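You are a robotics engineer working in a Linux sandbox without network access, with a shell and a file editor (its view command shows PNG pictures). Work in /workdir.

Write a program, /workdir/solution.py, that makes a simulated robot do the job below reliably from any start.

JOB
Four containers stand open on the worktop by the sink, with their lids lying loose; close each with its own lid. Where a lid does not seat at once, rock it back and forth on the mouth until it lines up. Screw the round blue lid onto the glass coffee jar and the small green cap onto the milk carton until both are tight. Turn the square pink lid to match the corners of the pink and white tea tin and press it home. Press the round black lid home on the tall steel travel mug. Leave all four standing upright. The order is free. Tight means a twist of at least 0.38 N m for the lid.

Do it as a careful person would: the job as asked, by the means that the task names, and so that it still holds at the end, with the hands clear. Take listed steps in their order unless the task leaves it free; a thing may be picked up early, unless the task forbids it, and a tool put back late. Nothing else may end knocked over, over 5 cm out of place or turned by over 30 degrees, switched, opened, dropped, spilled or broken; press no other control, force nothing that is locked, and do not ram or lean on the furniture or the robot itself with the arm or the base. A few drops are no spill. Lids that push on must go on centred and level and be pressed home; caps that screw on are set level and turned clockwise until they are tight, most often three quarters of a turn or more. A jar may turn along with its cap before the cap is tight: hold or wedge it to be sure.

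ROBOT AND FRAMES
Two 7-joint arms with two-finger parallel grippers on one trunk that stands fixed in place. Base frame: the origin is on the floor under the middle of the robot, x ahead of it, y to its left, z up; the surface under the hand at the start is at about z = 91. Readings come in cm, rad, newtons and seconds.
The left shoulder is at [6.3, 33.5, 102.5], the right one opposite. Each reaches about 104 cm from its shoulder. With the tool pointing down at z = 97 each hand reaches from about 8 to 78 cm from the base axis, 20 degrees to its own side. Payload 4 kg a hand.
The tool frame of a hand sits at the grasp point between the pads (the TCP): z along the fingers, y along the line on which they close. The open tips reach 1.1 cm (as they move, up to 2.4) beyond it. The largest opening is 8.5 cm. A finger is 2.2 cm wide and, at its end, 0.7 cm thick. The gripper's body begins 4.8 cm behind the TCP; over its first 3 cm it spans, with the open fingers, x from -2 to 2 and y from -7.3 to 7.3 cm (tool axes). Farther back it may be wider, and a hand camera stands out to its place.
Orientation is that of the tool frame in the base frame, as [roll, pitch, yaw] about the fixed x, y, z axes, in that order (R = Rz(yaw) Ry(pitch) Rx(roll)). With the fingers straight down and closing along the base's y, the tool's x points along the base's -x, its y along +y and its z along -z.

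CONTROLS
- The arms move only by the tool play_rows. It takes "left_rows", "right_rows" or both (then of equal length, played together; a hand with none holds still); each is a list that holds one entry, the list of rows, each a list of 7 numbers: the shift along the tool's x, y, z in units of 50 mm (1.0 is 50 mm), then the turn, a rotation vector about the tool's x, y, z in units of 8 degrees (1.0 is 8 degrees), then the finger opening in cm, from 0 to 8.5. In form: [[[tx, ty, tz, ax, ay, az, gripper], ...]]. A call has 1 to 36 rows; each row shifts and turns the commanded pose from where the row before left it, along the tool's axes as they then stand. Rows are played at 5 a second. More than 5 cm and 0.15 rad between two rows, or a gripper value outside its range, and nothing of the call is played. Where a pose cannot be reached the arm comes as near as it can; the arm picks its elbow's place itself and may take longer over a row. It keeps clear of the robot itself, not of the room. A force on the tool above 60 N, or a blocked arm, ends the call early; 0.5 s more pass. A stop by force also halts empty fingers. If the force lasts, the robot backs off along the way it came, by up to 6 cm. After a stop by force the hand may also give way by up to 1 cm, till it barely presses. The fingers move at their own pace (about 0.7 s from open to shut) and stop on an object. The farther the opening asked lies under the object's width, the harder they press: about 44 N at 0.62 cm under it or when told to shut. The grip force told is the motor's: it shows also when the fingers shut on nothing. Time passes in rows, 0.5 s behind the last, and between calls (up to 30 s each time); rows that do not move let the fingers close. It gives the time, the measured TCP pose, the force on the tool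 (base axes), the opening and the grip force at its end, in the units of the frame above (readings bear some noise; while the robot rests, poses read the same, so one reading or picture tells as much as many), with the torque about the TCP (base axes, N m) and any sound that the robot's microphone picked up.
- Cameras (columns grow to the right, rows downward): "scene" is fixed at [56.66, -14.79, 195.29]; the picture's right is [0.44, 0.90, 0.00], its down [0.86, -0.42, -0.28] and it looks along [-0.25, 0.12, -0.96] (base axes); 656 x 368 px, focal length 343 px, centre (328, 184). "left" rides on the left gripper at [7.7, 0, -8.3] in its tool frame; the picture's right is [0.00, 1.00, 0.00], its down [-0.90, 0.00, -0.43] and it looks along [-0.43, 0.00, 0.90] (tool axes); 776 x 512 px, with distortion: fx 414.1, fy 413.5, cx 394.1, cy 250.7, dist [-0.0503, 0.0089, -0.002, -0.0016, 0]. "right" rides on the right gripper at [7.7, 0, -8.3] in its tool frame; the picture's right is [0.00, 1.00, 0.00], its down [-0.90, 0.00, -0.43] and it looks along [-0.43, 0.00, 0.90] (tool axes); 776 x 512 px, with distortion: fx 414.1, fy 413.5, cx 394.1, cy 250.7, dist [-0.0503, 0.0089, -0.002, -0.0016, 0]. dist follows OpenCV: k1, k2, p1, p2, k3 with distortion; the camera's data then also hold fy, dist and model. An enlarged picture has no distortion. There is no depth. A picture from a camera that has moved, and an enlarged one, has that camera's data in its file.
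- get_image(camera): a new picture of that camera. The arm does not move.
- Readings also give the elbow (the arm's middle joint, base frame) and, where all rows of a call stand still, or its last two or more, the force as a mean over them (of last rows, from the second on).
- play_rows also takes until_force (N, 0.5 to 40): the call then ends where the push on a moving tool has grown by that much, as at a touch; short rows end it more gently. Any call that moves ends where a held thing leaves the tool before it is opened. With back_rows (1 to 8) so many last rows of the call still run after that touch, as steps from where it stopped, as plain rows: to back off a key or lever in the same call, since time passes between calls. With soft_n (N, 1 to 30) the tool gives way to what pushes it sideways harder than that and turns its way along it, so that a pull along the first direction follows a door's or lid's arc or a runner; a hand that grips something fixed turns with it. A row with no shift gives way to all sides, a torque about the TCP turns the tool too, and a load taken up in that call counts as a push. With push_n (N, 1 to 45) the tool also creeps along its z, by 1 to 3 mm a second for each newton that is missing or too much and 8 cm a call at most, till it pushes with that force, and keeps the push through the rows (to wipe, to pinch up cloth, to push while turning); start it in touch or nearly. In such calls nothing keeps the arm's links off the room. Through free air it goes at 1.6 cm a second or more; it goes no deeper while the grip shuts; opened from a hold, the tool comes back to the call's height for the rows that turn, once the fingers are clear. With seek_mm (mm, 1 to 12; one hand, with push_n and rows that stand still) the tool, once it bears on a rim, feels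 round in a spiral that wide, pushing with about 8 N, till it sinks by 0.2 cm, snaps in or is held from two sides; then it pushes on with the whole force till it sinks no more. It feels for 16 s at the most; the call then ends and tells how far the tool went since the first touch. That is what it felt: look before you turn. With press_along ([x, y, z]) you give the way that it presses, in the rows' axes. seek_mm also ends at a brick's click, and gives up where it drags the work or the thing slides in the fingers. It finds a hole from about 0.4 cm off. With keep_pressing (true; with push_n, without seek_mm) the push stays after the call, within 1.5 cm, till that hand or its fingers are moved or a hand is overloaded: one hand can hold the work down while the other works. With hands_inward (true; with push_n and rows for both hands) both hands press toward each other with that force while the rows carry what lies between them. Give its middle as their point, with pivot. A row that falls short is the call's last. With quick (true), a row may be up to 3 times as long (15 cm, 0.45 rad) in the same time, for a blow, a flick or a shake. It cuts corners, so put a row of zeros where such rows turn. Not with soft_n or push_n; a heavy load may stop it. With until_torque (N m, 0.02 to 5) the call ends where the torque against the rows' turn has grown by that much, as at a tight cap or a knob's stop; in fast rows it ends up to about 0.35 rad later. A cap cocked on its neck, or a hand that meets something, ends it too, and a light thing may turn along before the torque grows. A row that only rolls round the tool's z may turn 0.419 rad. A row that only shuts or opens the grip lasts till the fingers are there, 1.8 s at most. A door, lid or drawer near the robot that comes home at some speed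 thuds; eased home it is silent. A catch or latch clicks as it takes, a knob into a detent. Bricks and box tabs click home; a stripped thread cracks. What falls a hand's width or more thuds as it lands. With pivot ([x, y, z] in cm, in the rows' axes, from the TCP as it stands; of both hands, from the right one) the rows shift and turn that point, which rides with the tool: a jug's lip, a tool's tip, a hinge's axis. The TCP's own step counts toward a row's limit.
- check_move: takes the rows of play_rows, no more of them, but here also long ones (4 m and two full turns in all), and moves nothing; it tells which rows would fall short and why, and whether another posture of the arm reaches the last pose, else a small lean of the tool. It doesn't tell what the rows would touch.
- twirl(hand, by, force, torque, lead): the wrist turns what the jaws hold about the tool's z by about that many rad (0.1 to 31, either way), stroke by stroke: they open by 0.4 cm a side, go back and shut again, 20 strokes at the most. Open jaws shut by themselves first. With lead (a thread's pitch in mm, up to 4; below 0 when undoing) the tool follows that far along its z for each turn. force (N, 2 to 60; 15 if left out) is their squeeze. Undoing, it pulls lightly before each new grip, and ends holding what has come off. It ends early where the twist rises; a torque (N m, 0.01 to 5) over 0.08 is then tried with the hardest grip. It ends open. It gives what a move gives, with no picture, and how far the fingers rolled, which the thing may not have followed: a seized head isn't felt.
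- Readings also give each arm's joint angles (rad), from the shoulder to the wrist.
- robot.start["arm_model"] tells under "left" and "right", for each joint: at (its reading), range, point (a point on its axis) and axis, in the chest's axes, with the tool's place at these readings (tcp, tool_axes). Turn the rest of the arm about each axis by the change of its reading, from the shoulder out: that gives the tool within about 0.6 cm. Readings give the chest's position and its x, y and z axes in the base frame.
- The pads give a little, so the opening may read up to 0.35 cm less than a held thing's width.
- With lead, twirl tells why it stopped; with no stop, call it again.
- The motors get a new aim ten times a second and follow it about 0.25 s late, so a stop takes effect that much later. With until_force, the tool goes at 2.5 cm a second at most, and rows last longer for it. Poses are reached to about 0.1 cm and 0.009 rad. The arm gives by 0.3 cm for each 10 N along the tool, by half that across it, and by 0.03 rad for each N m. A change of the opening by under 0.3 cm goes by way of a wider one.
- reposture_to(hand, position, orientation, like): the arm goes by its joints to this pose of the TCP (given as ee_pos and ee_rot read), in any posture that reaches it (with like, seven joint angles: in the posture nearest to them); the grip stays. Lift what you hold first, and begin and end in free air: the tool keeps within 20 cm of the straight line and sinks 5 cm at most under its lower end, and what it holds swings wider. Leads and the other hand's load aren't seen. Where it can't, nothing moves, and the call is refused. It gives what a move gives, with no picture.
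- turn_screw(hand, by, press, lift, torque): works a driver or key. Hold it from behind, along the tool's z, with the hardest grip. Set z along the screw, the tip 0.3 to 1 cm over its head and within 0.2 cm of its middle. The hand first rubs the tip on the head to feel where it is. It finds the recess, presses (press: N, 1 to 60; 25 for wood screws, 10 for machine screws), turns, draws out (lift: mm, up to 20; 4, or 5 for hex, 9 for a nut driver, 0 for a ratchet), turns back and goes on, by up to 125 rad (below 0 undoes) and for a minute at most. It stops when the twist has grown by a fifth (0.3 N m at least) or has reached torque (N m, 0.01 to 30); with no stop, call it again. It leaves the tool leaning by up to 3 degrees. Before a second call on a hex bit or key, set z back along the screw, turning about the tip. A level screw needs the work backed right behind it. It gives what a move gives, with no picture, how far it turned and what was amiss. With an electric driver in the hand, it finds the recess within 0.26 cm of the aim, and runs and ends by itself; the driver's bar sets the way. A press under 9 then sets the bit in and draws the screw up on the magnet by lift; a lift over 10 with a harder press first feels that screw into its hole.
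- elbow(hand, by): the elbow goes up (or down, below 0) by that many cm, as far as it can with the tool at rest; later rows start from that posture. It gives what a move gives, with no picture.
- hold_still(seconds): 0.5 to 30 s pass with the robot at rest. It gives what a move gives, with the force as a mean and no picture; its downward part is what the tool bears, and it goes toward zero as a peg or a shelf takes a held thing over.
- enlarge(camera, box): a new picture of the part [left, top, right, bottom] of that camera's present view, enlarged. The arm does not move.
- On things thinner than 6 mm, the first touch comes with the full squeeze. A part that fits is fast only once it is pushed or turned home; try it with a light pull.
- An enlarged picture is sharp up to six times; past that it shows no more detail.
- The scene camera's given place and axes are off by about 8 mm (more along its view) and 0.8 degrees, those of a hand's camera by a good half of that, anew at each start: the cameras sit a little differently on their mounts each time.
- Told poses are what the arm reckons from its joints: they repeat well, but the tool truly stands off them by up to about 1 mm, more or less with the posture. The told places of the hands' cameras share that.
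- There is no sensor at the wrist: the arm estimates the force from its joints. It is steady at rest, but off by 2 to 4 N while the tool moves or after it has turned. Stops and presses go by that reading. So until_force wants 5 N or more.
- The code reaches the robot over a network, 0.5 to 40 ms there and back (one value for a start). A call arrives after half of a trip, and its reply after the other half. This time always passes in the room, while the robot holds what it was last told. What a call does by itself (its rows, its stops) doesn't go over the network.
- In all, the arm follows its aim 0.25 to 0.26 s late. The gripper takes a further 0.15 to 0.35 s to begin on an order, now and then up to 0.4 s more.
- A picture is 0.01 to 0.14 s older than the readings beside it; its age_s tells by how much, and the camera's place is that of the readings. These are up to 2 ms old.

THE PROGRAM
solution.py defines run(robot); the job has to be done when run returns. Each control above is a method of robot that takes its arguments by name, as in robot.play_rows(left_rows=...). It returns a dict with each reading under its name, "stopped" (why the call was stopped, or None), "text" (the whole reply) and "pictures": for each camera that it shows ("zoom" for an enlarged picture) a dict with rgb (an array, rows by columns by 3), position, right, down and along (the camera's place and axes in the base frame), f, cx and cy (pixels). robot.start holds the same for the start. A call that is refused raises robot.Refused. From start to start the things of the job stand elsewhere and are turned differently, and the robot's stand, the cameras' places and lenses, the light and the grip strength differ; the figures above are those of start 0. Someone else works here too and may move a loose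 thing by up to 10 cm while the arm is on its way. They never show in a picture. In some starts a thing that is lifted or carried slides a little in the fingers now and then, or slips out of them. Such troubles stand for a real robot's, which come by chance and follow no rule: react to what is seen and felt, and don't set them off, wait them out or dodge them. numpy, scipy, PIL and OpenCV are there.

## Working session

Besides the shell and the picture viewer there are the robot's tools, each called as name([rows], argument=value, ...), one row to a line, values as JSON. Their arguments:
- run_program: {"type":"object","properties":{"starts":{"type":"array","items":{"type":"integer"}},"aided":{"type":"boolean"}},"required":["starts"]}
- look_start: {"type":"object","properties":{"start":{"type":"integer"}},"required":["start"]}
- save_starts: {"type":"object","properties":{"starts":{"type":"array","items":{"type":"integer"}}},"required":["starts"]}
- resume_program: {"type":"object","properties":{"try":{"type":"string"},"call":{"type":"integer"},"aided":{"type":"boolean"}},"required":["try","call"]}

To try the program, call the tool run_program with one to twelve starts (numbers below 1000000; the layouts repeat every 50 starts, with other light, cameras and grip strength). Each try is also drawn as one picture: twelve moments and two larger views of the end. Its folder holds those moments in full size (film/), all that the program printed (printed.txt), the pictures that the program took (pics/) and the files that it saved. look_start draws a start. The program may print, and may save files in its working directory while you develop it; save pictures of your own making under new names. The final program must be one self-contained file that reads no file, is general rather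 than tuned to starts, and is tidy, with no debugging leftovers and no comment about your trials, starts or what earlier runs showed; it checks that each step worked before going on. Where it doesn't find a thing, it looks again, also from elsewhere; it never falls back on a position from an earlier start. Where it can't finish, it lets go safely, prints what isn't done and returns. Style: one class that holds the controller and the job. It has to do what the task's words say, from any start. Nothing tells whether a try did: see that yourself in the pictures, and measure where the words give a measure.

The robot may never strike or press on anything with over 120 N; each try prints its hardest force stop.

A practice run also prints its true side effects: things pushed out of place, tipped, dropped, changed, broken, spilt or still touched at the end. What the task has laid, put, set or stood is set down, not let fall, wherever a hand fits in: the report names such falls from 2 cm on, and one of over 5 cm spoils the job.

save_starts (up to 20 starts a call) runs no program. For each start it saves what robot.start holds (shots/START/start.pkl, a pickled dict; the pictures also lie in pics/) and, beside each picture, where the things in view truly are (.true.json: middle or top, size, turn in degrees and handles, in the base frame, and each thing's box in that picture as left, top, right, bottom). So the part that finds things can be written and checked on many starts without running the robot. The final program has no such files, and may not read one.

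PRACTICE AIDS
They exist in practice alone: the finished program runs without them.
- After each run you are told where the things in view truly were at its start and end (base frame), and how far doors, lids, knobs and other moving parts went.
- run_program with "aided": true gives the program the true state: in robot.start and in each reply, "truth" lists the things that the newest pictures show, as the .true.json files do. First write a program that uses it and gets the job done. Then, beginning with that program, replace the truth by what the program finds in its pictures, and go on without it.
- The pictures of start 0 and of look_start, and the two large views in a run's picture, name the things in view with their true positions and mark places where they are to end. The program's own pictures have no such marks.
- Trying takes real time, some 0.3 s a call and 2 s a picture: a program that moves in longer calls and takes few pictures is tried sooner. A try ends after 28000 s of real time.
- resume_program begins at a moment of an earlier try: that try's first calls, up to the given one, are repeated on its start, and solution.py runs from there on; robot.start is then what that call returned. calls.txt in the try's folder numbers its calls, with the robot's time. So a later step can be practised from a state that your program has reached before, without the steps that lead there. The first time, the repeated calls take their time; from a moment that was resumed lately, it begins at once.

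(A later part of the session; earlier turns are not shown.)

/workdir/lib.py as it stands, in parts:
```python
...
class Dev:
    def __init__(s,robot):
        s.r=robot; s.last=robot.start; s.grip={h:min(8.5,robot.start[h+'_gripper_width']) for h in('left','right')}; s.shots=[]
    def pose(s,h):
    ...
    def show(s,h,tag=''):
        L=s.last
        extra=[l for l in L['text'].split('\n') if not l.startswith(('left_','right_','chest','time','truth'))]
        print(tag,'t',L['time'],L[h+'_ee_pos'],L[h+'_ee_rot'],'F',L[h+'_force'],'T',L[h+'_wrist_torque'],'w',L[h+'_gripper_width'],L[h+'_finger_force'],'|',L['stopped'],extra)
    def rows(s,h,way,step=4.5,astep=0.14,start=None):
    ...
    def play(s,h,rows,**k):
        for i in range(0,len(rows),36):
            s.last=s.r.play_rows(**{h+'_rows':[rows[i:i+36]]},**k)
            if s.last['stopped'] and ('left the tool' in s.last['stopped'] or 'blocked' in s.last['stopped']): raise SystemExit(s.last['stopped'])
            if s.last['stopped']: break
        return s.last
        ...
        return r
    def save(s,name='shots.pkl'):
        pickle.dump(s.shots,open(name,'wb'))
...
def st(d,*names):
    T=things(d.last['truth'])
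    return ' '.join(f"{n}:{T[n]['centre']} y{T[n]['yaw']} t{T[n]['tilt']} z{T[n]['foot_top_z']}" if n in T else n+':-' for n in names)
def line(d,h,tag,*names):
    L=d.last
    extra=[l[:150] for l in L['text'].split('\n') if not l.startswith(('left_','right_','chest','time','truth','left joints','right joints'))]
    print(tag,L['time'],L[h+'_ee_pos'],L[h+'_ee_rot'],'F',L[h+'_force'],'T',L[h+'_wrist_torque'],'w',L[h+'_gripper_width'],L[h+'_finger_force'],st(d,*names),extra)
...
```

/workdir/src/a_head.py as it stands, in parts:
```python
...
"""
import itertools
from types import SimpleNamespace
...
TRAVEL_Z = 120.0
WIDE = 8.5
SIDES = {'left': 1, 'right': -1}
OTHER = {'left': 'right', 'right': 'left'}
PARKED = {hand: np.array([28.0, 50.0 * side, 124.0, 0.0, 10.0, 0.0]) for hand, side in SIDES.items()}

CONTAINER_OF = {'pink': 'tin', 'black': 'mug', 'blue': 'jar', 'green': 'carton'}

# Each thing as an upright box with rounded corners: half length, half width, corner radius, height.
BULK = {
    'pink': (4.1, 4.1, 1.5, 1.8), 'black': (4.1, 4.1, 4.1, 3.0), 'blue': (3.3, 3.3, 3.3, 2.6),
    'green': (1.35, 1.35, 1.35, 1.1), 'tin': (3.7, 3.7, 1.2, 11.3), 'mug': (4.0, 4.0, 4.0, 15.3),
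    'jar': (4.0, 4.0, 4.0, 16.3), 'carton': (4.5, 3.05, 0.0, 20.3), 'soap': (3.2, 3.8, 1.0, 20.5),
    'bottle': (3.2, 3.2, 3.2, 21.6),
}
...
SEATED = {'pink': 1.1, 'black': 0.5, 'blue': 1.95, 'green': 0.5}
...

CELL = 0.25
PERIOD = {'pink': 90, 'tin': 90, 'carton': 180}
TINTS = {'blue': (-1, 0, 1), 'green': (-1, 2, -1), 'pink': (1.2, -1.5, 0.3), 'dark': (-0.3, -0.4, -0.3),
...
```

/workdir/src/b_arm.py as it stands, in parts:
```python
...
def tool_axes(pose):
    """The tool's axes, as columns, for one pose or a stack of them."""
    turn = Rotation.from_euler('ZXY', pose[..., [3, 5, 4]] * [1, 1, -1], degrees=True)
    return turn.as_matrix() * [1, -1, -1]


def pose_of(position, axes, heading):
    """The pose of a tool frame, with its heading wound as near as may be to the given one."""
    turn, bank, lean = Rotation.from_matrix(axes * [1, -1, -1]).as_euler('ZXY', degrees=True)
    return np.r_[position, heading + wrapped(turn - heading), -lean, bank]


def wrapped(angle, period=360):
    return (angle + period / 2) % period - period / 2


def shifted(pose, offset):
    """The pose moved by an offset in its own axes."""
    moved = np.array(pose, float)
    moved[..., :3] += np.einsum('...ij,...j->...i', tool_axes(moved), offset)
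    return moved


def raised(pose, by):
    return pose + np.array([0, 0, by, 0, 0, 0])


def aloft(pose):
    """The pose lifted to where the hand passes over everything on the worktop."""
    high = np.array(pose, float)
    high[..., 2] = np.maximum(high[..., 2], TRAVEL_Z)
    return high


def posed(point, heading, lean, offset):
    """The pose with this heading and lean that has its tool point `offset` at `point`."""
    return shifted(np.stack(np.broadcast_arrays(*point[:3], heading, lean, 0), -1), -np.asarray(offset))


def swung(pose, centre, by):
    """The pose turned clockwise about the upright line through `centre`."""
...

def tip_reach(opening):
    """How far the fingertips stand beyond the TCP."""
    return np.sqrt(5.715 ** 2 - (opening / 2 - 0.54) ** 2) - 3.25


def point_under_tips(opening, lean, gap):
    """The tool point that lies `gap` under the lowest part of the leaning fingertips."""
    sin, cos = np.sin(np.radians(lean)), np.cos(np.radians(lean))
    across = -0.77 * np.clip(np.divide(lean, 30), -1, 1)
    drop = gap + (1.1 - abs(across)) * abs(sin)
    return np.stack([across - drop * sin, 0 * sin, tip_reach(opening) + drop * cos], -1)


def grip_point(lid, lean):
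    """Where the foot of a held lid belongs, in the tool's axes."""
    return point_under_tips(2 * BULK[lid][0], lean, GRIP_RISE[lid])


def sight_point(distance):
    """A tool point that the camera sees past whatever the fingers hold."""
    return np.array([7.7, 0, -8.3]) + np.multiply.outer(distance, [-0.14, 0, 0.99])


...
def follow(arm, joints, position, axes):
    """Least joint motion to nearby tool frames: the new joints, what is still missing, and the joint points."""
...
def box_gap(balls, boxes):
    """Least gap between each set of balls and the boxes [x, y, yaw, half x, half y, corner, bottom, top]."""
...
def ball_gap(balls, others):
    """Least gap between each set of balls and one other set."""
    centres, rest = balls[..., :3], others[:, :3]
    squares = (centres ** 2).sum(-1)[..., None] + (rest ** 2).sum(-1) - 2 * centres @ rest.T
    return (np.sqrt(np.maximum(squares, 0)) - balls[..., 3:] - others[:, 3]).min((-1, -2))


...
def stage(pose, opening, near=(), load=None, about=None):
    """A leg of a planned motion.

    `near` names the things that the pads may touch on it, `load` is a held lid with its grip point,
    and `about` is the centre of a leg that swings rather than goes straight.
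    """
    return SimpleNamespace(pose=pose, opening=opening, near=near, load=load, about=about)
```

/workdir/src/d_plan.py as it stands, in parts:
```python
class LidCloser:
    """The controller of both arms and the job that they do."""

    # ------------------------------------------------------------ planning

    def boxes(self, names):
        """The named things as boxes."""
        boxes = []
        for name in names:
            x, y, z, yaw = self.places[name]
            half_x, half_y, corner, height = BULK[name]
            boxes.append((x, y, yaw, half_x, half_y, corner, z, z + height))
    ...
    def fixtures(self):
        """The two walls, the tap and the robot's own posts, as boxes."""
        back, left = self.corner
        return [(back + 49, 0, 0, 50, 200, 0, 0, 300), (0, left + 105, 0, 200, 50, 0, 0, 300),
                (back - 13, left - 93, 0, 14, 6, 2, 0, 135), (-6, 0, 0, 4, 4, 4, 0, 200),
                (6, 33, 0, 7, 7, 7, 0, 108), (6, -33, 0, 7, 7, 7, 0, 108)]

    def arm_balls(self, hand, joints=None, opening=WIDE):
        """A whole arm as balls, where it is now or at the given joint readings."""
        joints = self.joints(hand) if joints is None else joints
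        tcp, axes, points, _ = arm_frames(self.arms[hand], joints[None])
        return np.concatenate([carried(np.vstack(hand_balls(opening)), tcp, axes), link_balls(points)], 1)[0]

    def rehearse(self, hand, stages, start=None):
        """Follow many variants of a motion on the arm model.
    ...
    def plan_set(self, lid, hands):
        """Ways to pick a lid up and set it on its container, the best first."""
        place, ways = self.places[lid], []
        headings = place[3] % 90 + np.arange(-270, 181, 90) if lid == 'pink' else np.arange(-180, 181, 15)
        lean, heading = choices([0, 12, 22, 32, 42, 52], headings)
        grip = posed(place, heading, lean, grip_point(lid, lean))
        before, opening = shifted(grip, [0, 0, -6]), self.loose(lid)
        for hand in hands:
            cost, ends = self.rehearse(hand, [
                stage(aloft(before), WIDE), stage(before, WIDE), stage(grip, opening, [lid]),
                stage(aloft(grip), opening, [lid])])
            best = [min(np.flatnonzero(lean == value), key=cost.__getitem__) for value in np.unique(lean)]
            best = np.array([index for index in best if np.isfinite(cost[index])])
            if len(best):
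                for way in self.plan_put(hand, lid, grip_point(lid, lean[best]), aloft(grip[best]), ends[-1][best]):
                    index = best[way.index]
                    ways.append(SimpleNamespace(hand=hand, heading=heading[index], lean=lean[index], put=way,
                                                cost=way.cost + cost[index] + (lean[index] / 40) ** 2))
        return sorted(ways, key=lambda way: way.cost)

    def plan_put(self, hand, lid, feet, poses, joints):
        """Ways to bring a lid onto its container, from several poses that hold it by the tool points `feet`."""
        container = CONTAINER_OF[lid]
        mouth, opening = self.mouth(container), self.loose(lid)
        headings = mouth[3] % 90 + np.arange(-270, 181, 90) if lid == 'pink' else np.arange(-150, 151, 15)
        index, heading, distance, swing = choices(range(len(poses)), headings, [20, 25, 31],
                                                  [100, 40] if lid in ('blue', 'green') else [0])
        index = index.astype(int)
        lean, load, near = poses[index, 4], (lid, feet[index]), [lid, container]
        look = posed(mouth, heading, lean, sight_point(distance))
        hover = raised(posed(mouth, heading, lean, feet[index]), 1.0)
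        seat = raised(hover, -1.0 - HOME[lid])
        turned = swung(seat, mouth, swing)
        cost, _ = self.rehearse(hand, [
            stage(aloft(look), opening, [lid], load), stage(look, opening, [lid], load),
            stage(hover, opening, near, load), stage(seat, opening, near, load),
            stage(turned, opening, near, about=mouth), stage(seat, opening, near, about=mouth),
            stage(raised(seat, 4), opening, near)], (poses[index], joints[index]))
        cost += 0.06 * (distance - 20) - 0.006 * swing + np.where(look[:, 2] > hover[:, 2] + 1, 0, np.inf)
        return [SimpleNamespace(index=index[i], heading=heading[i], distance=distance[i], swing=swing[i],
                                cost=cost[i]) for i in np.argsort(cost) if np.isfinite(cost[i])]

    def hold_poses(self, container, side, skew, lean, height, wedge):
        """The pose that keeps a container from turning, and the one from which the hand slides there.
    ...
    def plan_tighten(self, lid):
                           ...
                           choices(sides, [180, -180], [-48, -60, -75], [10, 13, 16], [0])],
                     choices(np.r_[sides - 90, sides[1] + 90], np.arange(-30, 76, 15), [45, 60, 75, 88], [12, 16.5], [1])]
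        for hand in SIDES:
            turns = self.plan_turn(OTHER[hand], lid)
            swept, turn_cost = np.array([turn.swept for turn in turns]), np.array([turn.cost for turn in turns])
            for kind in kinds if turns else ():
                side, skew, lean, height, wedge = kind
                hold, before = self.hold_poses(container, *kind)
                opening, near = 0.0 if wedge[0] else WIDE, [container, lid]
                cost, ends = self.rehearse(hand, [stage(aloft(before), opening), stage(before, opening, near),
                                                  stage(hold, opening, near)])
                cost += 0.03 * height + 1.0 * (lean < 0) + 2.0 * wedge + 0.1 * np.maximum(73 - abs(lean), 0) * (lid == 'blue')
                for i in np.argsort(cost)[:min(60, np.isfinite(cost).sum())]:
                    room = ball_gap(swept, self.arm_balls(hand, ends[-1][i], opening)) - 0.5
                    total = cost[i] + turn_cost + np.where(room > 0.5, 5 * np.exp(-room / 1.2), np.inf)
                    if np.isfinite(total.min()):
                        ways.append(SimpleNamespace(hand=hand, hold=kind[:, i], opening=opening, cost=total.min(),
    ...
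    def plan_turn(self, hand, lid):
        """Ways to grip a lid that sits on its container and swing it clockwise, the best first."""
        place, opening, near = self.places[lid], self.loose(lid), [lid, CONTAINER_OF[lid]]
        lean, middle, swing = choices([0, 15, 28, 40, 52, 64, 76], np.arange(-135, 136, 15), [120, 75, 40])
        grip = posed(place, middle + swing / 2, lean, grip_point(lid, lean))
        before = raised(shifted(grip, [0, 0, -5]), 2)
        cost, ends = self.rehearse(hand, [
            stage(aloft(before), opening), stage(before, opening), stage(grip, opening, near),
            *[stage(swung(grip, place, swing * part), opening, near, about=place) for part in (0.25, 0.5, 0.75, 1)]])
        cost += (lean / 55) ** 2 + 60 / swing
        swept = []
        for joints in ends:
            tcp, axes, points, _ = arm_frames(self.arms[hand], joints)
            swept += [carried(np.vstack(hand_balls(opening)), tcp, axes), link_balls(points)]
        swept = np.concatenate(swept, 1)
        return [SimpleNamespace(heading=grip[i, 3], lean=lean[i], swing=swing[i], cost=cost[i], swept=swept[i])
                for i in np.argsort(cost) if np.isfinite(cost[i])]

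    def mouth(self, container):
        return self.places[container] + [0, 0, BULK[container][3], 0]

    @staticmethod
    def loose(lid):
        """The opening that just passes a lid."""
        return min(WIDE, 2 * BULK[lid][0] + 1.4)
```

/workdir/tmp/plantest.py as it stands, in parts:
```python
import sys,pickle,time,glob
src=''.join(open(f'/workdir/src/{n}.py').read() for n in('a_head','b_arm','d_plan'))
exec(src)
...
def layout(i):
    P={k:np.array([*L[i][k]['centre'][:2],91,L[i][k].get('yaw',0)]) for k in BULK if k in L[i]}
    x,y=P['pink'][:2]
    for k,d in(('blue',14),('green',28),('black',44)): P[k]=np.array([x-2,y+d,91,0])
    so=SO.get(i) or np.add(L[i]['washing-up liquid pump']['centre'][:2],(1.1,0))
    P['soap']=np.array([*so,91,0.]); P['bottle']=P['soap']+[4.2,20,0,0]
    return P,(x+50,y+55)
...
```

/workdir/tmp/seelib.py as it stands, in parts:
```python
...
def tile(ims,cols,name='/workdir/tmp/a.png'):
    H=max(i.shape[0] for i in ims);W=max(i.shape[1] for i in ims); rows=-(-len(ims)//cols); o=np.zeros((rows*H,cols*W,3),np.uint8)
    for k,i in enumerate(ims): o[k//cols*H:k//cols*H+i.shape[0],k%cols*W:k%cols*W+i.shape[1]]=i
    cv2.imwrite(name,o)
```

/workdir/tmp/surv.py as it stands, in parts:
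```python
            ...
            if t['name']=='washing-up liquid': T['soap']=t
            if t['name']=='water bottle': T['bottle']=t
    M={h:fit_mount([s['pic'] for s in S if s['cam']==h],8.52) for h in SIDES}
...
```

```bash
cd /workdir && python - <<'E'
import re
p=open('src/d_plan.py').read()
i=p.index('    # ------------------------------------------------------------ planning')
p='\n'+p[i:]
p=p.replace("before, opening = shifted(grip, [0, 0, -6]), self.loose(lid)","before, opening = short_of(grip), loose(lid)")
p=p.replace("before = raised(shifted(grip, [0, 0, -5]), 2)","before = short_of(grip)")
p=p.replace("self.loose(lid)","loose(lid)")
p=p[:p.index('\n    @staticmethod')]
p=p.replace("stage(raised(seat, 4), opening, near)]","stage(aloft(seat), opening, near)]")
p=p.replace("stage(aloft(before), opening), stage(before, opening), stage(grip, opening, near),","stage(aloft(before), WIDE), stage(before, WIDE), stage(grip, opening, near),")
open('src/e_plan.py','w').write(p)
b=open('src/b_arm.py').read()
b=b.replace('''def posed(point''','''def short_of(grip):
    """The pose from which a hand has a last look at a lid before it goes for this grip."""
    return raised(shifted(grip, [0, 0, -5]), 2)


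def posed(point''')
b=b.replace('''def tip_reach(opening):''','''def eased(rows):
    """Shares of a way that takes so many rows at full speed, with a soft start and stop."""
    count = int(rows) + 3
    speed = np.minimum(np.minimum(np.arange(1, count + 1), np.arange(count, 0, -1)), 3)
    return np.cumsum(speed) / speed.sum()


def loose(lid):
    """The opening that just passes a lid."""
    return min(WIDE, 2 * BULK[lid][0] + 1.4)


def tip_reach(opening):''')
open('src/b_arm.py','w').write(b)
E
rm src/d_plan.py
cat > src/d_move.py <<'E'


class LidCloser:
    """The controller of both arms and the job that they do. A step that goes wrong raises RuntimeError."""

    def __init__(self, robot):
        self.robot, self.now = robot, robot.start
        self.arms = {hand: SimpleNamespace(chest=np.array(self.now['chest position']),
                                           **{key: np.array(value) for key, value in model.items()})
                     for hand, model in self.now['arm_model'].items() if hand in SIDES}
        self.heading = {hand: -180 * side * np.sign(self.joints(hand)[6]) for hand, side in SIDES.items()}
        self.opening = dict.fromkeys(SIDES, WIDE)
        self.way_back = {hand: [] for hand in SIDES}
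        self.mounts, self.whites, self.places, self.corner = {}, {}, {}, None
        self.load, self.snapped = None, False
        self.seated, self.closed = set(), set()

    # ------------------------------------------------------------ moving

    def pose(self, hand):
        axes = Rotation.from_euler('xyz', self.now[hand + '_ee_rot']).as_matrix()
        return pose_of(self.now[hand + '_ee_pos'], axes, self.heading[hand])

    def joints(self, hand):
        return np.array(self.now[hand + '_joint angles'])

    def width(self, hand):
        return self.now[hand + '_gripper_width']

    def rows(self, hand, poses):
        """The rows that lead a hand from where it is through these poses."""
        path = np.vstack([self.pose(hand), poses])
        axes = tool_axes(path)
        shifts = np.einsum('nij,ni->nj', axes[:-1], np.diff(path[:, :3], axis=0))
        turns = Rotation.from_matrix(axes[:-1].transpose(0, 2, 1) @ axes[1:]).as_rotvec(degrees=True)
        return np.c_[shifts / 5, turns / 8, np.full(len(shifts), self.opening[hand])]

    def play(self, hand, poses, **options):
        """Lead a hand through poses, one a row. Tells whether a touch or twist that was asked for ended it."""
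        rows = self.rows(hand, poses)
        if 'push_n' in options:
            options['press_along'] = (-tool_axes(self.pose(hand))[2]).tolist()
        for part in np.array_split(np.arange(len(rows)), 1 + (len(rows) - 1) // 36):
            self.now = self.robot.play_rows(**{hand + '_rows': [rows[part].tolist()]}, **options)
            self.heading[hand] = poses[part, 3].mean()
            self.snapped |= 'snap' in self.now['text'].partition('heard')[2]
            why = self.now['stopped']
            if why and 'asked' in why:
                return True
            if why or 'out of reach' in self.now['text']:
                raise RuntimeError(why or f'a pose is out of reach of the {hand} hand')
        return False

    def move(self, hand, goal, pace=1.0, **options):
        start = self.pose(hand)
        change = goal - start
        rows = max(np.linalg.norm(change[:3]) / 4.6, np.linalg.norm(change[3:]) / 7.5) / pace
        return self.play(hand, start + np.outer(eased(rows), change), **options)

    def feel_to(self, hand, goal):
        """Go slowly to a pose; nothing is to be touched on the way."""
        if self.move(hand, goal, until_force=12):
            raise RuntimeError(f'the {hand} hand touched something on its way')

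    def settle(self, hand, goal):
        """Go slowly and exactly to a pose."""
        for _ in range(3):
            if (abs(goal - self.pose(hand)) < [0.03, 0.03, 0.05, 0.3, 0.3, 0.3]).all():
                break
            self.feel_to(hand, goal)

    def stay(self, hand, rows, **options):
        self.play(hand, np.tile(self.pose(hand), (rows, 1)), **options)

    def swing(self, hand, centre, by, pace=1.0, **options):
        """Turn a hand clockwise about the upright line through `centre`."""
        parts = eased(abs(by) / 7.5 / pace)
        return self.play(hand, swung(np.tile(self.pose(hand), (len(parts), 1)), centre, by * parts), **options)

    def fingers(self, hand, opening):
        if opening != self.opening[hand]:
            self.opening[hand] = opening
            self.stay(hand, 4)

    def grip(self, hand, name, width):
        """Shut the fingers on a thing of this width."""
        self.fingers(hand, width - 1.2)
        if abs(self.width(hand) - width) > 0.45:
            self.fingers(hand, WIDE)
            raise RuntimeError(f'the fingers have no proper hold of the {TITLES[name]}')

    def approach(self, hand, pose):
        """Come down to a pose from above, and note the way back."""
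        self.move(hand, aloft(pose), pace=0.7 if self.load else 1.0)
        self.way_back[hand] = [aloft(pose)]
        self.feel_to(hand, pose)
        self.way_back[hand].append(pose)

    def withdraw(self, hand):
        """Take an empty hand back the way it came, and park it."""
        while self.way_back[hand]:
            self.move(hand, self.way_back[hand].pop(), pace=0.6)
        if self.pose(hand)[2] < TRAVEL_Z - 1:
            self.move(hand, aloft(self.pose(hand)), pace=0.6)
        self.opening[hand] = WIDE
        if abs(self.pose(hand) - PARKED[hand]).max() > 1:
            self.move(hand, PARKED[hand])

    def twist(self, hand, centre):
        """What the resting hand feels of a twist about the upright line through `centre`, in N m."""
        self.now = self.robot.hold_still(seconds=0.6)
        lever = (self.pose(hand)[:3] - centre[:3]) / 100
        return self.now[hand + '_wrist_torque'][2] + np.cross(lever, self.now[hand + '_force'])[2]

    def unwind(self):
        """Turn both hands' cameras outward, the way that their wrists have room for."""
        for hand, side in SIDES.items():
            self.move(hand, np.array([32, 36 * side, 122, 0.55 * self.heading[hand], 0, 0]))
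            self.move(hand, PARKED[hand])
E
cat > src/f_look.py <<'E'

    # ------------------------------------------------------------ looking

    def shoot(self, hand):
        """A picture by a resting hand's camera, with that hand's pose and opening."""
        self.now = self.robot.hold_still(seconds=0.5)
        return self.robot.get_image(camera=hand)['pictures'][hand], self.pose(hand), self.width(hand)
E
cat > src/g_job.py <<'E'

    # ------------------------------------------------------------ the job

    def take(self, hand, lid, heading, lean):
        """Grip a lid by its rim, wherever it lies."""
        def grip_pose():
            place = self.places[lid]
            square = wrapped(place[3] - heading, PERIOD[lid]) if lid in PERIOD else 0
            return posed(place, heading + square, lean, grip_point(lid, lean))

        self.move(hand, aloft(short_of(grip_pose())))
        self.glance(hand)
        self.approach(hand, short_of(grip_pose()))
        self.locate(self.look(hand), lid)
        self.fingers(hand, loose(lid))
        self.settle(hand, raised(grip_pose(), BULK[lid][3]))
        self.settle(hand, grip_pose())
        self.grip(hand, lid, 2 * BULK[lid][0])

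    def pick(self, lid):
        """Pick a lid up, in a grip that suits its container."""
        ways = self.plan_set(lid, SIDES)
        if not ways:
            raise RuntimeError('no hand can bring it to its container')
        hand = ways[0].hand
        self.take(hand, lid, ways[0].heading, ways[0].lean)
        pose, place = self.pose(hand), self.places.pop(lid)
        axes = tool_axes(pose)
        self.load = SimpleNamespace(hand=hand, lid=lid, origin=np.r_[place[:3], pose[3]], axes=axes.T @ level_axes(pose[3]),
                                    foot=(place[:3] - pose[:3]) @ axes * [1, 0, 1])
        self.way_back[hand] = []
        self.move(hand, aloft(pose), pace=0.6)

    def holding_at(self, place):
        """The pose that holds the load level at a place."""
        axes = level_axes(place[3]) @ self.load.axes.T
        return pose_of(place[:3] - axes @ self.load.foot, axes, place[3])

    def depth(self):
        """How far the held lid's foot is under the rim of its container."""
        foot = shifted(self.pose(self.load.hand), self.load.foot)
        return self.mouth(CONTAINER_OF[self.load.lid])[2] - foot[2]

    def put(self):
        """Set the held lid on its container, centred and level, and let go of it."""
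        hand, lid = self.load.hand, self.load.lid
        container = CONTAINER_OF[lid]
        ways = self.plan_put(hand, lid, self.load.foot[None], self.pose(hand)[None], self.joints(hand)[None])
        if not ways:
            raise RuntimeError(f'the {hand} hand cannot reach the {TITLES[container]}')
        way = ways[0]
        self.approach(hand, posed(self.mouth(container), way.heading, self.pose(hand)[4], sight_point(way.distance)))
        self.way_back[hand] = []
        view = self.look(hand)
        self.locate_load(view)
        self.locate(view, container)
        mouth = self.mouth(container)
        mouth[3] = way.heading + (wrapped(mouth[3] - way.heading, PERIOD[lid]) if lid in PERIOD else 0)
        self.feel_to(hand, raised(self.holding_at(mouth), 1.0))
        self.locate_load(self.look(hand))
        self.settle(hand, raised(self.holding_at(mouth), 0.4))
        self.move(hand, raised(self.holding_at(mouth), -SEATED[lid]), pace=0.04, until_force=6)
        self.stay(hand, 5, push_n=PUSH[lid])
        self.locate_load(self.look(hand))
        if self.depth() < SEATED[lid] - 0.2:
            raise RuntimeError('it does not seat')
        if lid in TIGHT:
            self.swing(hand, mouth, way.swing, pace=0.7, push_n=PUSH[lid], until_torque=0.5)
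        self.places[lid] = mouth - [0, 0, self.depth(), 0]
        self.load = None
        self.seated.add(lid)
        self.fingers(hand, loose(lid))
        if lid not in TIGHT:
            self.press(hand, lid)
        self.move(hand, aloft(self.pose(hand)))
        self.fingers(hand, WIDE)
        self.locate(self.look(hand), lid)
        self.withdraw(hand)

    def press(self, hand, lid):
        """Press a seated lid home with the shut fingertips."""
        pose = self.pose(hand)
        top = self.places[lid] + [0, 0, MIDDLE_HEIGHT[lid], 0]
        touch = posed(top, pose[3], pose[4], point_under_tips(0.5, pose[4], 0))
        self.move(hand, np.r_[pose[:2], touch[2] + 1.5, pose[3:]], pace=0.4)
        self.fingers(hand, 0.5)
        self.move(hand, raised(touch, 0.5), until_force=8)
        self.stay(hand, 10, push_n=35)
        self.move(hand, raised(self.pose(hand), 3), pace=0.4)
        self.closed.add(lid)

    def tighten(self, lid):
        """Hold a container with one hand and screw its lid tight with the other."""
        container = CONTAINER_OF[lid]
        ways = self.plan_tighten(lid)
        if not ways:
            raise RuntimeError(f'there is no room to hold the {TITLES[container]}')
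        way = ways[0]
        holder, hand = way.hand, OTHER[way.hand]
        hold, before = self.hold_poses(container, *way.hold)
        self.fingers(holder, way.opening)
        self.approach(holder, before)
        self.settle(holder, hold)
        if way.opening == WIDE:
            self.grip(holder, container, 7.7 if container == 'jar' else 6.0)
        self.take(hand, lid, way.turn.heading, way.turn.lean)
        centre, start, turned = self.places[lid], self.pose(hand), 0
        while turned < 500:
            self.swing(hand, centre, way.turn.swing, pace=0.5, push_n=PUSH[lid], until_torque=TIGHT[lid] + 0.3)
            turned += start[3] - self.pose(hand)[3] + 10
            twist = self.twist(hand, centre)
            self.fingers(hand, loose(lid))
            twist -= self.twist(hand, centre)
            print('twist', twist, turned)
            self.move(hand, swung(start, centre, start[3] - self.pose(hand)[3]))
            self.swing(hand, centre, self.pose(hand)[3] - start[3])
            if twist > TIGHT[lid]:
                self.closed.add(lid)
                break
            self.settle(hand, start)
            self.grip(hand, lid, 2 * BULK[lid][0])
        self.withdraw(hand)
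        self.fingers(holder, way.opening)
        self.withdraw(holder)

    def run(self):
        self.unwind()
        for lid in CONTAINER_OF:
            self.survey()
            self.pick(lid)
            self.put()
            if lid in TIGHT:
                self.tighten(lid)


def run(robot):
    LidCloser(robot).run()
E
python - <<'E'
a=open('/workdir/src/a_head.py').read()
a=a.replace("""CONTAINER_OF = {'pink': 'tin', 'black': 'mug', 'blue': 'jar', 'green': 'carton'}
""","""CONTAINER_OF = {'pink': 'tin', 'black': 'mug', 'blue': 'jar', 'green': 'carton'}
TITLES = {'pink': 'pink lid', 'black': 'black lid', 'blue': 'blue lid', 'green': 'green cap', 'tin': 'tea tin',
          'mug': 'travel mug', 'jar': 'coffee jar', 'carton': 'milk carton'}
""")
a=a.replace("""
CELL = 0.25""","""
MIDDLE_HEIGHT = {'pink': 1.8, 'black': 3.0}
PUSH = {'pink': 6, 'black': 6, 'blue': 8, 'green': 6}
TIGHT = {'blue': 0.6, 'green': 0.4}

CELL = 0.25""")
a=a.replace("\nCONTAINER_OF","""LOOKOUTS = {hand: [np.array([28.0, 19.0 * side - 4, 135.0, 0.0, 35.0, 0.0]),
                   np.array([48.0, 19.0 * side - 4, 138.0, 0.0, 35.0, 0.0]),
                   np.array([52.0, 30.0 * side - 4, 133.0, -75.0 * side, 45.0, 0.0])] for hand, side in SIDES.items()}

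CONTAINER_OF""",1)
open('/workdir/src/a_head.py','w').write(a)
b=open('/workdir/src/b_arm.py').read()
b=b.replace('''def pose_of(''','''def level_axes(yaw):
    return Rotation.from_euler('z', yaw, degrees=True).as_matrix()


def pose_of(''')
open('/workdir/src/b_arm.py','w').write(b)
p=open('/workdir/src/e_plan.py').read()
p=p.replace("0.0 if wedge[0] else WIDE","0.4 if wedge[0] else WIDE")
open('/workdir/src/e_plan.py','w').write(p)
E
cat > build.sh <<'E'
#!/bin/bash
cd /workdir; cat src/*.py > core.py; python -c "import core" && (python -m pyflakes core.py 2>/dev/null; wc -l core.py)
E
chmod +x build.sh; ./build.sh
sed -i "s/('a_head','b_arm','d_plan')/('a_head','b_arm','d_move','e_plan')/" tmp/plantest.py
cat > dev.py <<'E'
"""Development wrapper: logs every call, keeps pictures with the truth."""
import sys,pickle,time,traceback,inspect
from core import *
from lib import things as _things
np.set_printoptions(precision=2,suppress=True,linewidth=200)
def things(truth):
    T=_things(truth)
    for t in truth:
        if t['name']=='washing-up liquid': T['soap']=t
        if t['name']=='water bottle': T['bottle']=t
    return T
def where(): return '/'.join(f.function for f in inspect.stack(0)[::-1] if f.filename.endswith('core.py') and f.function not in('run','play','stay'))
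class Spy:
    def __init__(s,r):
        s.r=r; s.start=r.start; s.T=things(r.start.get('truth',[])); s.n=0; s.fresh=set(s.T); s.hand='left'
    def __getattr__(s,name):
        f=getattr(s.r,name)
        if name=='Refused': return f
        def g(**k):
            L=f(**k); s.n+=1
            T=things(L.get('truth') or []); ch=''
            for n,t in T.items():
                o=s.T.get(n)
                if not o or np.abs(np.subtract(o['centre'],t['centre'])).max()>.05 or abs(o['yaw']-t['yaw'])>0.5 or o['tilt']!=t['tilt']: ch+=f" {n}{t['centre']}y{t['yaw']:.0f}t{t['tilt']}z{t['foot_top_z'][0]}"
            s.T.update(T); s.fresh=set(T)
            if name=='play_rows': s.hand='left' if 'left_rows' in k else 'right'
            h=s.hand
            if h+'_ee_pos' in L:
                ex=[l[:110] for l in L['text'].split('\n') if not l.startswith(('left_','right_','chest','time','truth','left joints','right joints'))]
                p=pose_of(L[h+'_ee_pos'],Rotation.from_euler('xyz',L[h+'_ee_rot']).as_matrix(),0)
                print(s.n,L['time'],where(),h[0],p,'F',L[h+'_force'],'T',L[h+'_wrist_torque'],'w',L[h+'_gripper_width'],ch,ex or '')
            else: print(s.n,name,where(),ch)
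            return L
        return g
def place_of(n,t): return np.array([*t['centre'][:2],91. if t['foot_top_z'][0]<91.06 else (sum(t['foot_top_z'])+t['centre'][2])/3-BULK[n][3]/2,t['yaw']])
class Logged(LidCloser):
    def __init__(s,robot):
        sys.stdout=open('log.txt','w',buffering=1); s.file=open('shots.pkl','wb'); super().__init__(Spy(robot))
    def shoot(s,hand):
        shot=super().shoot(hand)
        pickle.dump(dict(n=s.robot.n,cam=hand,tag=where(),shot=shot,T=dict(s.robot.T),fresh=s.robot.fresh,load=s.load and dict(vars(s.load)),places={k:v.copy() for k,v in s.places.items()},now={k:v for k,v in s.now.items() if k.startswith(('left','right'))}),s.file); s.file.flush()
        return shot
    def plan_tighten(s,lid):
        w=super().plan_tighten(lid)
        if w: print('PLAN',w[0].hand,w[0].hold,w[0].turn.heading,w[0].turn.lean,w[0].turn.swing,w[0].cost)
        return w
    def go(s):
        t=time.time()
        try: s.run()
        except Exception: traceback.print_exc(file=sys.stdout); print('EXC',sys.exc_info()[1],file=sys.__stdout__)
        print('END closed',s.closed,'real',round(time.time()-t),'robot',s.now['time'])
class Aided(Logged):
    def survey(s):
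        if not s.places:
            for h in SIDES:
                for p in LOOKOUTS[h]: s.move(h,p); s.shoot(h)
                s.move(h,PARKED[h])
        s.places={n:place_of(n,t) for n,t in s.robot.T.items()}
        if s.corner is None: s.corner=s.places['black'][:2]+[52,11]
    def look(s,h): return s.shoot(h)
    def glance(s,h): s.shoot(h)
    def locate(s,view,n):
        p=place_of(n,s.robot.T[n])
        if np.linalg.norm((p-s.places[n])[:2])>1: print('MOVED',n,p,s.places[n])
        s.places[n]=p
    def locate_load(s,view):
        p=s.pose(s.load.hand); f=(place_of(s.load.lid,s.robot.T[s.load.lid])[:3]-p[:3])@tool_axes(p)
        print('LOAD',f,s.load.foot)
        if np.linalg.norm(f-s.load.foot)>.07: s.load.foot=f
E
cat > solution.py <<'E'
import sys
sys.path.insert(0,'/workdir')
import dev
def run(robot): dev.Aided(robot).go()
E
python - <<'E'
import sys; sys.path.insert(0,'/workdir/tmp')
from plantest import *
t=T(); t.places,t.corner=layout(0)
for h in SIDES: print(t.rehearse(h,[stage(p,8.5) for p in LOOKOUTS[h]+[PARKED[h]]]),t.q[h])
E
```

```text
915 core.py
(array([inf]), [array([[-0.31247616, -0.41088243, -0.68938341,  1.19431895, -0.02603105,
         1.69886171, -0.4215586 ]]), array([[-0.28464715,  0.16218635, -1.3353741 ,  0.89311121,  0.68548204,
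         1.7786683 , -0.72419962]]), array([[-0.28464715,  0.16218635, -1.3353741 ,  0.89311121,  0.68548204,
         1.7786683 , -0.72419962]]), array([[-0.28464715,  0.16218635, -1.3353741 ,  0.89311121,  0.68548204,
         1.7786683 , -0.72419962]])]) [-0.1725853  -0.17885634  0.46563612  1.39043028 -0.02395788  1.77070353
  0.63093215]
(array([inf]), [array([[ 0.24306383, -0.40135285, -0.28826502,  1.29240539,  0.18978772,
         1.69842643, -0.46378739]]), array([[ 0.21952469,  0.02956339, -0.17754106,  0.90085642,  0.22853498,
         1.63584   , -0.31278689]]), array([[-0.41486492,  0.44249644,  0.21922761,  0.65560646, -1.01014381,
         2.04204   ,  1.40804795]]), array([[-0.41486492,  0.44249644,  0.21922761,  0.65560646, -1.01014381,
         2.04204   ,  1.40804795]])]) [ 0.45377212 -0.29823387  0.80438627  1.39758736  0.15803826  1.78426349
  0.39241894]
```

```bash
cd /workdir && cat > tmp/lk.py <<'E'
import sys; sys.path.insert(0,'/workdir/tmp')
from plantest import *
np.set_printoptions(precision=2,suppress=True,linewidth=200)
t=T(); t.places,t.corner=layout(0)
def go(h,ps):
    q=t.q[h][None]; p0=PARKED[h]; A=t.arms[h]
    for p1 in ps:
        p1=np.array(p1,float); mm=0;g=99;sl=9
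        for u in np.linspace(0,1,30):
            p=(p0+(p1-p0)*u)[None]; q,m,pts=follow(A,q,p[:,:3],tool_axes(p)); mm=max(mm,m[0]); B=t.arm_balls(h,q[0])
            g=min(g,box_gap(B[None],t.fixtures())[0],ball_gap(B[None],t.arm_balls(OTHER[h]))[0]); sl=min(sl,np.minimum(q-A.range[:,0],A.range[:,1]-q).min())
        print(h,p1,q[0],'miss %.2f gap %.1f slack %.2f'%(mm,g,sl),'elbow',pts[0,3]); p0=p1
for h,s in SIDES.items():
    print(t.arms[h].range.T)
    go(h,LOOKOUTS[h]+[PARKED[h]]+LOOKOUTS[h]+[PARKED[h]])
E
python tmp/lk.py
```

```text
[[-3.05 -2.2  -3.05  0.03 -3.05 -2.04 -3.05]
 [ 3.05  2.2   3.05  2.53  3.05  2.04  3.05]]
left [ 28.  15. 135.   0.  35.   0.] [-0.35 -0.42 -0.69  1.19 -0.05  1.7  -0.4 ] miss 0.00 gap 4.5 slack 0.27 elbow [-10.79  27.69 140.72]
left [ 48.  15. 138.   0.  35.   0.] [-0.09  0.28 -1.27  0.77  0.85  1.84 -0.71] miss 0.20 gap 4.5 slack 0.20 elbow [ 16.73  34.96 143.16]
left [ 52.  26. 133. -75.  45.   0.] [-0.78  0.8  -2.02  0.79  0.55  1.78  0.62] miss 0.00 gap 2.8 slack 0.20 elbow [ 26.21  55.13 132.09]
left [ 28.  50. 124.   0.  10.   0.] [-1.94  0.59 -2.26  1.36  0.55  1.95 -0.11] miss 0.00 gap 2.8 slack 0.10 elbow [ -3.77  53.77 137.81]
left [ 28.  15. 135.   0.  35.   0.] [-1.84  0.2  -3.05  1.21  0.61  1.85 -0.99] miss 2.69 gap 3.6 slack 0.00 elbow [  1.96  40.42 143.76]
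left [ 48.  15. 138.   0.  35.   0.] [-2.18 -0.15 -2.58  0.78  0.16  1.67 -0.36] miss 0.68 gap 5.7 slack 0.00 elbow [  8.34  26.72 144.08]
left [ 52.  26. 133. -75.  45.   0.] [-3.05 -0.4  -2.34  0.81 -1.22  2.04  1.46] miss 4.47 gap 4.6 slack 0.00 elbow [ 22.48  29.95 141.13]
left [ 28.  50. 124.   0.  10.   0.] [-2.9   0.19 -2.32  1.36  0.05  1.77  0.59] miss 4.38 gap 4.6 slack 0.00 elbow [ -1.81  33.3  143.88]
[[-3.05 -2.2  -3.05  0.03 -3.05 -2.04 -3.05]
 [ 3.05  2.2   3.05  2.53  3.05  2.04  3.05]]
right [ 28. -23. 135.   0.  35.   0.] [ 0.24 -0.4  -0.29  1.29  0.19  1.7  -0.46] miss 0.00 gap 4.5 slack 0.26 elbow [-10.   -37.5  141.16]
right [ 48. -23. 138.   0.  35.   0.] [ 0.21  0.03 -0.18  0.9   0.23  1.64 -0.31] miss 0.00 gap 4.7 slack 0.34 elbow [  7.23 -33.28 144.56]
right [ 52. -34. 133.  75.  45.   0.] [-0.44  0.44  0.17  0.66 -0.98  2.04  1.4 ] miss 2.53 gap 4.4 slack 0.00 elbow [ 22.21 -41.06 140.49]
right [ 28. -50. 124.   0.  10.   0.] [-0.51 -0.15  0.23  1.38 -0.08  1.78  0.71] miss 2.33 gap 4.4 slack 0.00 elbow [  0.28 -30.45 144.11]
right [ 28. -23. 135.   0.  35.   0.] [-0.55 -0.53 -0.36  1.29 -0.29  1.73  0.04] miss 0.00 gap 3.8 slack 0.27 elbow [-12.55 -22.26 138.71]
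right [ 48. -23. 138.   0.  35.   0.] [-0.61  0.12 -1.23  0.88  0.44  1.67 -0.42] miss 0.01 gap 3.8 slack 0.32 elbow [  9.   -36.28 144.36]
right [ 52. -34. 133.  75.  45.   0.] [-0.86  0.59 -1.13  0.63 -0.2   1.9   1.1 ] miss 0.01 gap 3.6 slack 0.14 elbow [ 20.28 -50.97 137.78]
right [ 28. -50. 124.   0.  10.   0.] [-2.01 -0.23 -0.83  1.36 -0.34  1.86  1.08] miss 0.00 gap 3.6 slack 0.14 elbow [  9.6  -23.62 143.37]
```

```bash
cd /workdir && cat >> tmp/lk.py <<'E'
print()
for h,s in SIDES.items():
    q=np.array([[-s*0.65,-0.2,0,1.39,0,1.77,-s*0.65]])
    for i in range(40): q[0,2]*=0.5; q,m,_=follow(t.arms[h],q,PARKED[h][None,:3],tool_axes(PARKED[h][None]))
    print(h,q,m); t.q[h]=q[0]
for h,s in SIDES.items():
    A,B,C=LOOKOUTS[h]; go(h,[A,B,A,PARKED[h]]); go(h,[A,B,PARKED[h]]); go(h,[[50,s*34-4,130,-60*s,45,0],PARKED[h]])
E
python tmp/lk.py | tail -21
```

```text
left [[-0.8  -0.14  0.    1.38 -0.13  1.78  0.77]] [0.]
right [[-0.8  -0.14  0.    1.38 -0.13  1.78  0.77]] [0.]
left [ 28.  15. 135.   0.  35.   0.] [-0.88 -0.62 -0.53  1.2  -0.51  1.83  0.04] miss 0.00 gap 3.3 slack 0.21 elbow [-10.26  14.33 136.52]
left [ 48.  15. 138.   0.  35.   0.] [-1.76 -0.41 -1.33  0.77 -0.6   1.77 -0.  ] miss 0.00 gap 3.3 slack 0.21 elbow [  8.36  15.67 140.79]
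left [ 28.  15. 135.   0.  35.   0.] [-0.86 -0.62 -0.54  1.2  -0.5   1.82  0.03] miss 0.00 gap 3.3 slack 0.22 elbow [-10.43  14.74 136.66]
left [ 28.  50. 124.   0.  10.   0.] [-0.77 -0.14  0.03  1.38 -0.12  1.78  0.76] miss 0.00 gap 3.3 slack 0.22 elbow [  1.36  29.27 144.15]
left [ 28.  15. 135.   0.  35.   0.] [-0.88 -0.62 -0.53  1.2  -0.51  1.83  0.04] miss 0.00 gap 3.3 slack 0.21 elbow [-10.26  14.33 136.52]
left [ 48.  15. 138.   0.  35.   0.] [-1.76 -0.41 -1.33  0.77 -0.6   1.77 -0.  ] miss 0.00 gap 3.3 slack 0.21 elbow [  8.36  15.67 140.79]
left [ 28.  50. 124.   0.  10.   0.] [-1.35 -0.15 -0.41  1.37 -0.2   1.8   0.88] miss 0.00 gap 4.5 slack 0.23 elbow [  4.01  26.89 144.09]
left [ 50.  30. 130. -60.  45.   0.] [-0.56  0.15 -0.13  1.17 -0.77  1.68  1.33] miss 0.00 gap 5.8 slack 0.26 elbow [ 11.11  36.83 144.09]
left [ 28.  50. 124.   0.  10.   0.] [-0.8  -0.14  0.    1.38 -0.13  1.78  0.77] miss 0.00 gap 5.8 slack 0.26 elbow [  1.48  29.15 144.16]
right [ 28. -23. 135.   0.  35.   0.] [-0.82 -0.58 -0.33  1.29 -0.47  1.8   0.24] miss 0.00 gap 3.5 slack 0.24 elbow [-10.32 -16.33 137.52]
right [ 48. -23. 138.   0.  35.   0.] [-1.68 -0.23 -1.44  0.88 -0.33  1.66  0.04] miss 0.00 gap 3.5 slack 0.24 elbow [  6.05 -22.51 143.27]
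right [ 28. -23. 135.   0.  35.   0.] [-0.79 -0.58 -0.34  1.29 -0.44  1.79  0.22] miss 0.00 gap 3.6 slack 0.25 elbow [-10.68 -17.01 137.67]
right [ 28. -50. 124.   0.  10.   0.] [-0.76 -0.14  0.03  1.38 -0.12  1.78  0.76] miss 0.00 gap 3.6 slack 0.25 elbow [  1.34 -29.29 144.16]
right [ 28. -23. 135.   0.  35.   0.] [-0.82 -0.58 -0.33  1.29 -0.47  1.8   0.24] miss 0.00 gap 3.5 slack 0.24 elbow [-10.32 -16.33 137.52]
right [ 48. -23. 138.   0.  35.   0.] [-1.68 -0.23 -1.44  0.88 -0.33  1.66  0.04] miss 0.00 gap 3.5 slack 0.24 elbow [  6.05 -22.51 143.27]
right [ 28. -50. 124.   0.  10.   0.] [-1.3  -0.14 -0.38  1.37 -0.2   1.8   0.87] miss 0.00 gap 5.5 slack 0.24 elbow [  3.77 -27.08 144.1 ]
right [ 50. -38. 130.  60.  45.   0.] [-0.67  0.26 -0.05  1.04 -0.8   1.83  1.44] miss 0.00 gap 5.5 slack 0.21 elbow [ 14.05 -39.99 143.21]
right [ 28. -50. 124.   0.  10.   0.] [-0.79 -0.14  0.01  1.38 -0.13  1.78  0.77] miss 0.00 gap 5.5 slack 0.21 elbow [  1.47 -29.15 144.16]
```

```bash
cd /workdir && python - <<'E'
import re
a=open('src/a_head.py').read()
i=a.index('LOOKOUTS'); j=a.index('\nCONTAINER_OF')
a=a[:i]+"""PARKED_JOINTS = [-0.8, -0.14, 0.0, 1.38, -0.13, 1.78, 0.77]
LOOKOUTS = {hand: np.array([[36, 19 * side - 4, 134, 0, 15, 0], [50, 19 * side - 4, 136, 0, 30, 0],
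                            [50, 32 * side - 4, 130, -60 * side, 45, 0]], float) for hand, side in SIDES.items()}
"""+a[j:]
open('src/a_head.py','w').write(a)
d=open('src/d_move.py').read()
d=d[:d.index('\n    def unwind')]
d=d.replace("""        self.opening[hand] = WIDE
        if abs(self.pose(hand) - PARKED[hand]).max() > 1:
            self.move(hand, PARKED[hand])
""","""        self.opening[hand] = WIDE
        if abs(self.pose(hand) - PARKED[hand]).max() > 1:
            self.move(hand, PARKED[hand])
        if abs(self.joints(hand) - PARKED_JOINTS).max() > 0.4:
            angles = Rotation.from_matrix(tool_axes(PARKED[hand])).as_euler('xyz')
            with contextlib.suppress(self.robot.Refused):
                self.now = self.robot.reposture_to(hand=hand, position=PARKED[hand][:3].tolist(),
                                                   orientation=angles.tolist(), like=PARKED_JOINTS)
""")
open('src/d_move.py','w').write(d)
a=open('src/a_head.py').read().replace("import itertools","import contextlib\nimport itertools"); open('src/a_head.py','w').write(a)
g=open('src/g_job.py').read().replace("        self.unwind()\n","""        for hand, side in SIDES.items():
            self.move(hand, np.array([32, 36 * side, 122, 0.55 * self.heading[hand], 0, 0]))
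            self.withdraw(hand)
"""); open('src/g_job.py','w').write(g)
v=open('dev.py').read().replace("s.move(h,PARKED[h])","s.withdraw(h)").replace("""            h=s.hand
""","""            s.hand=h=k.get('hand',s.hand)
            if name=='reposture_to': print('JOINTS',L[h+'_joint angles'])
""")
open('dev.py','w').write(v)
E
./build.sh
```

```text
917 core.py
```

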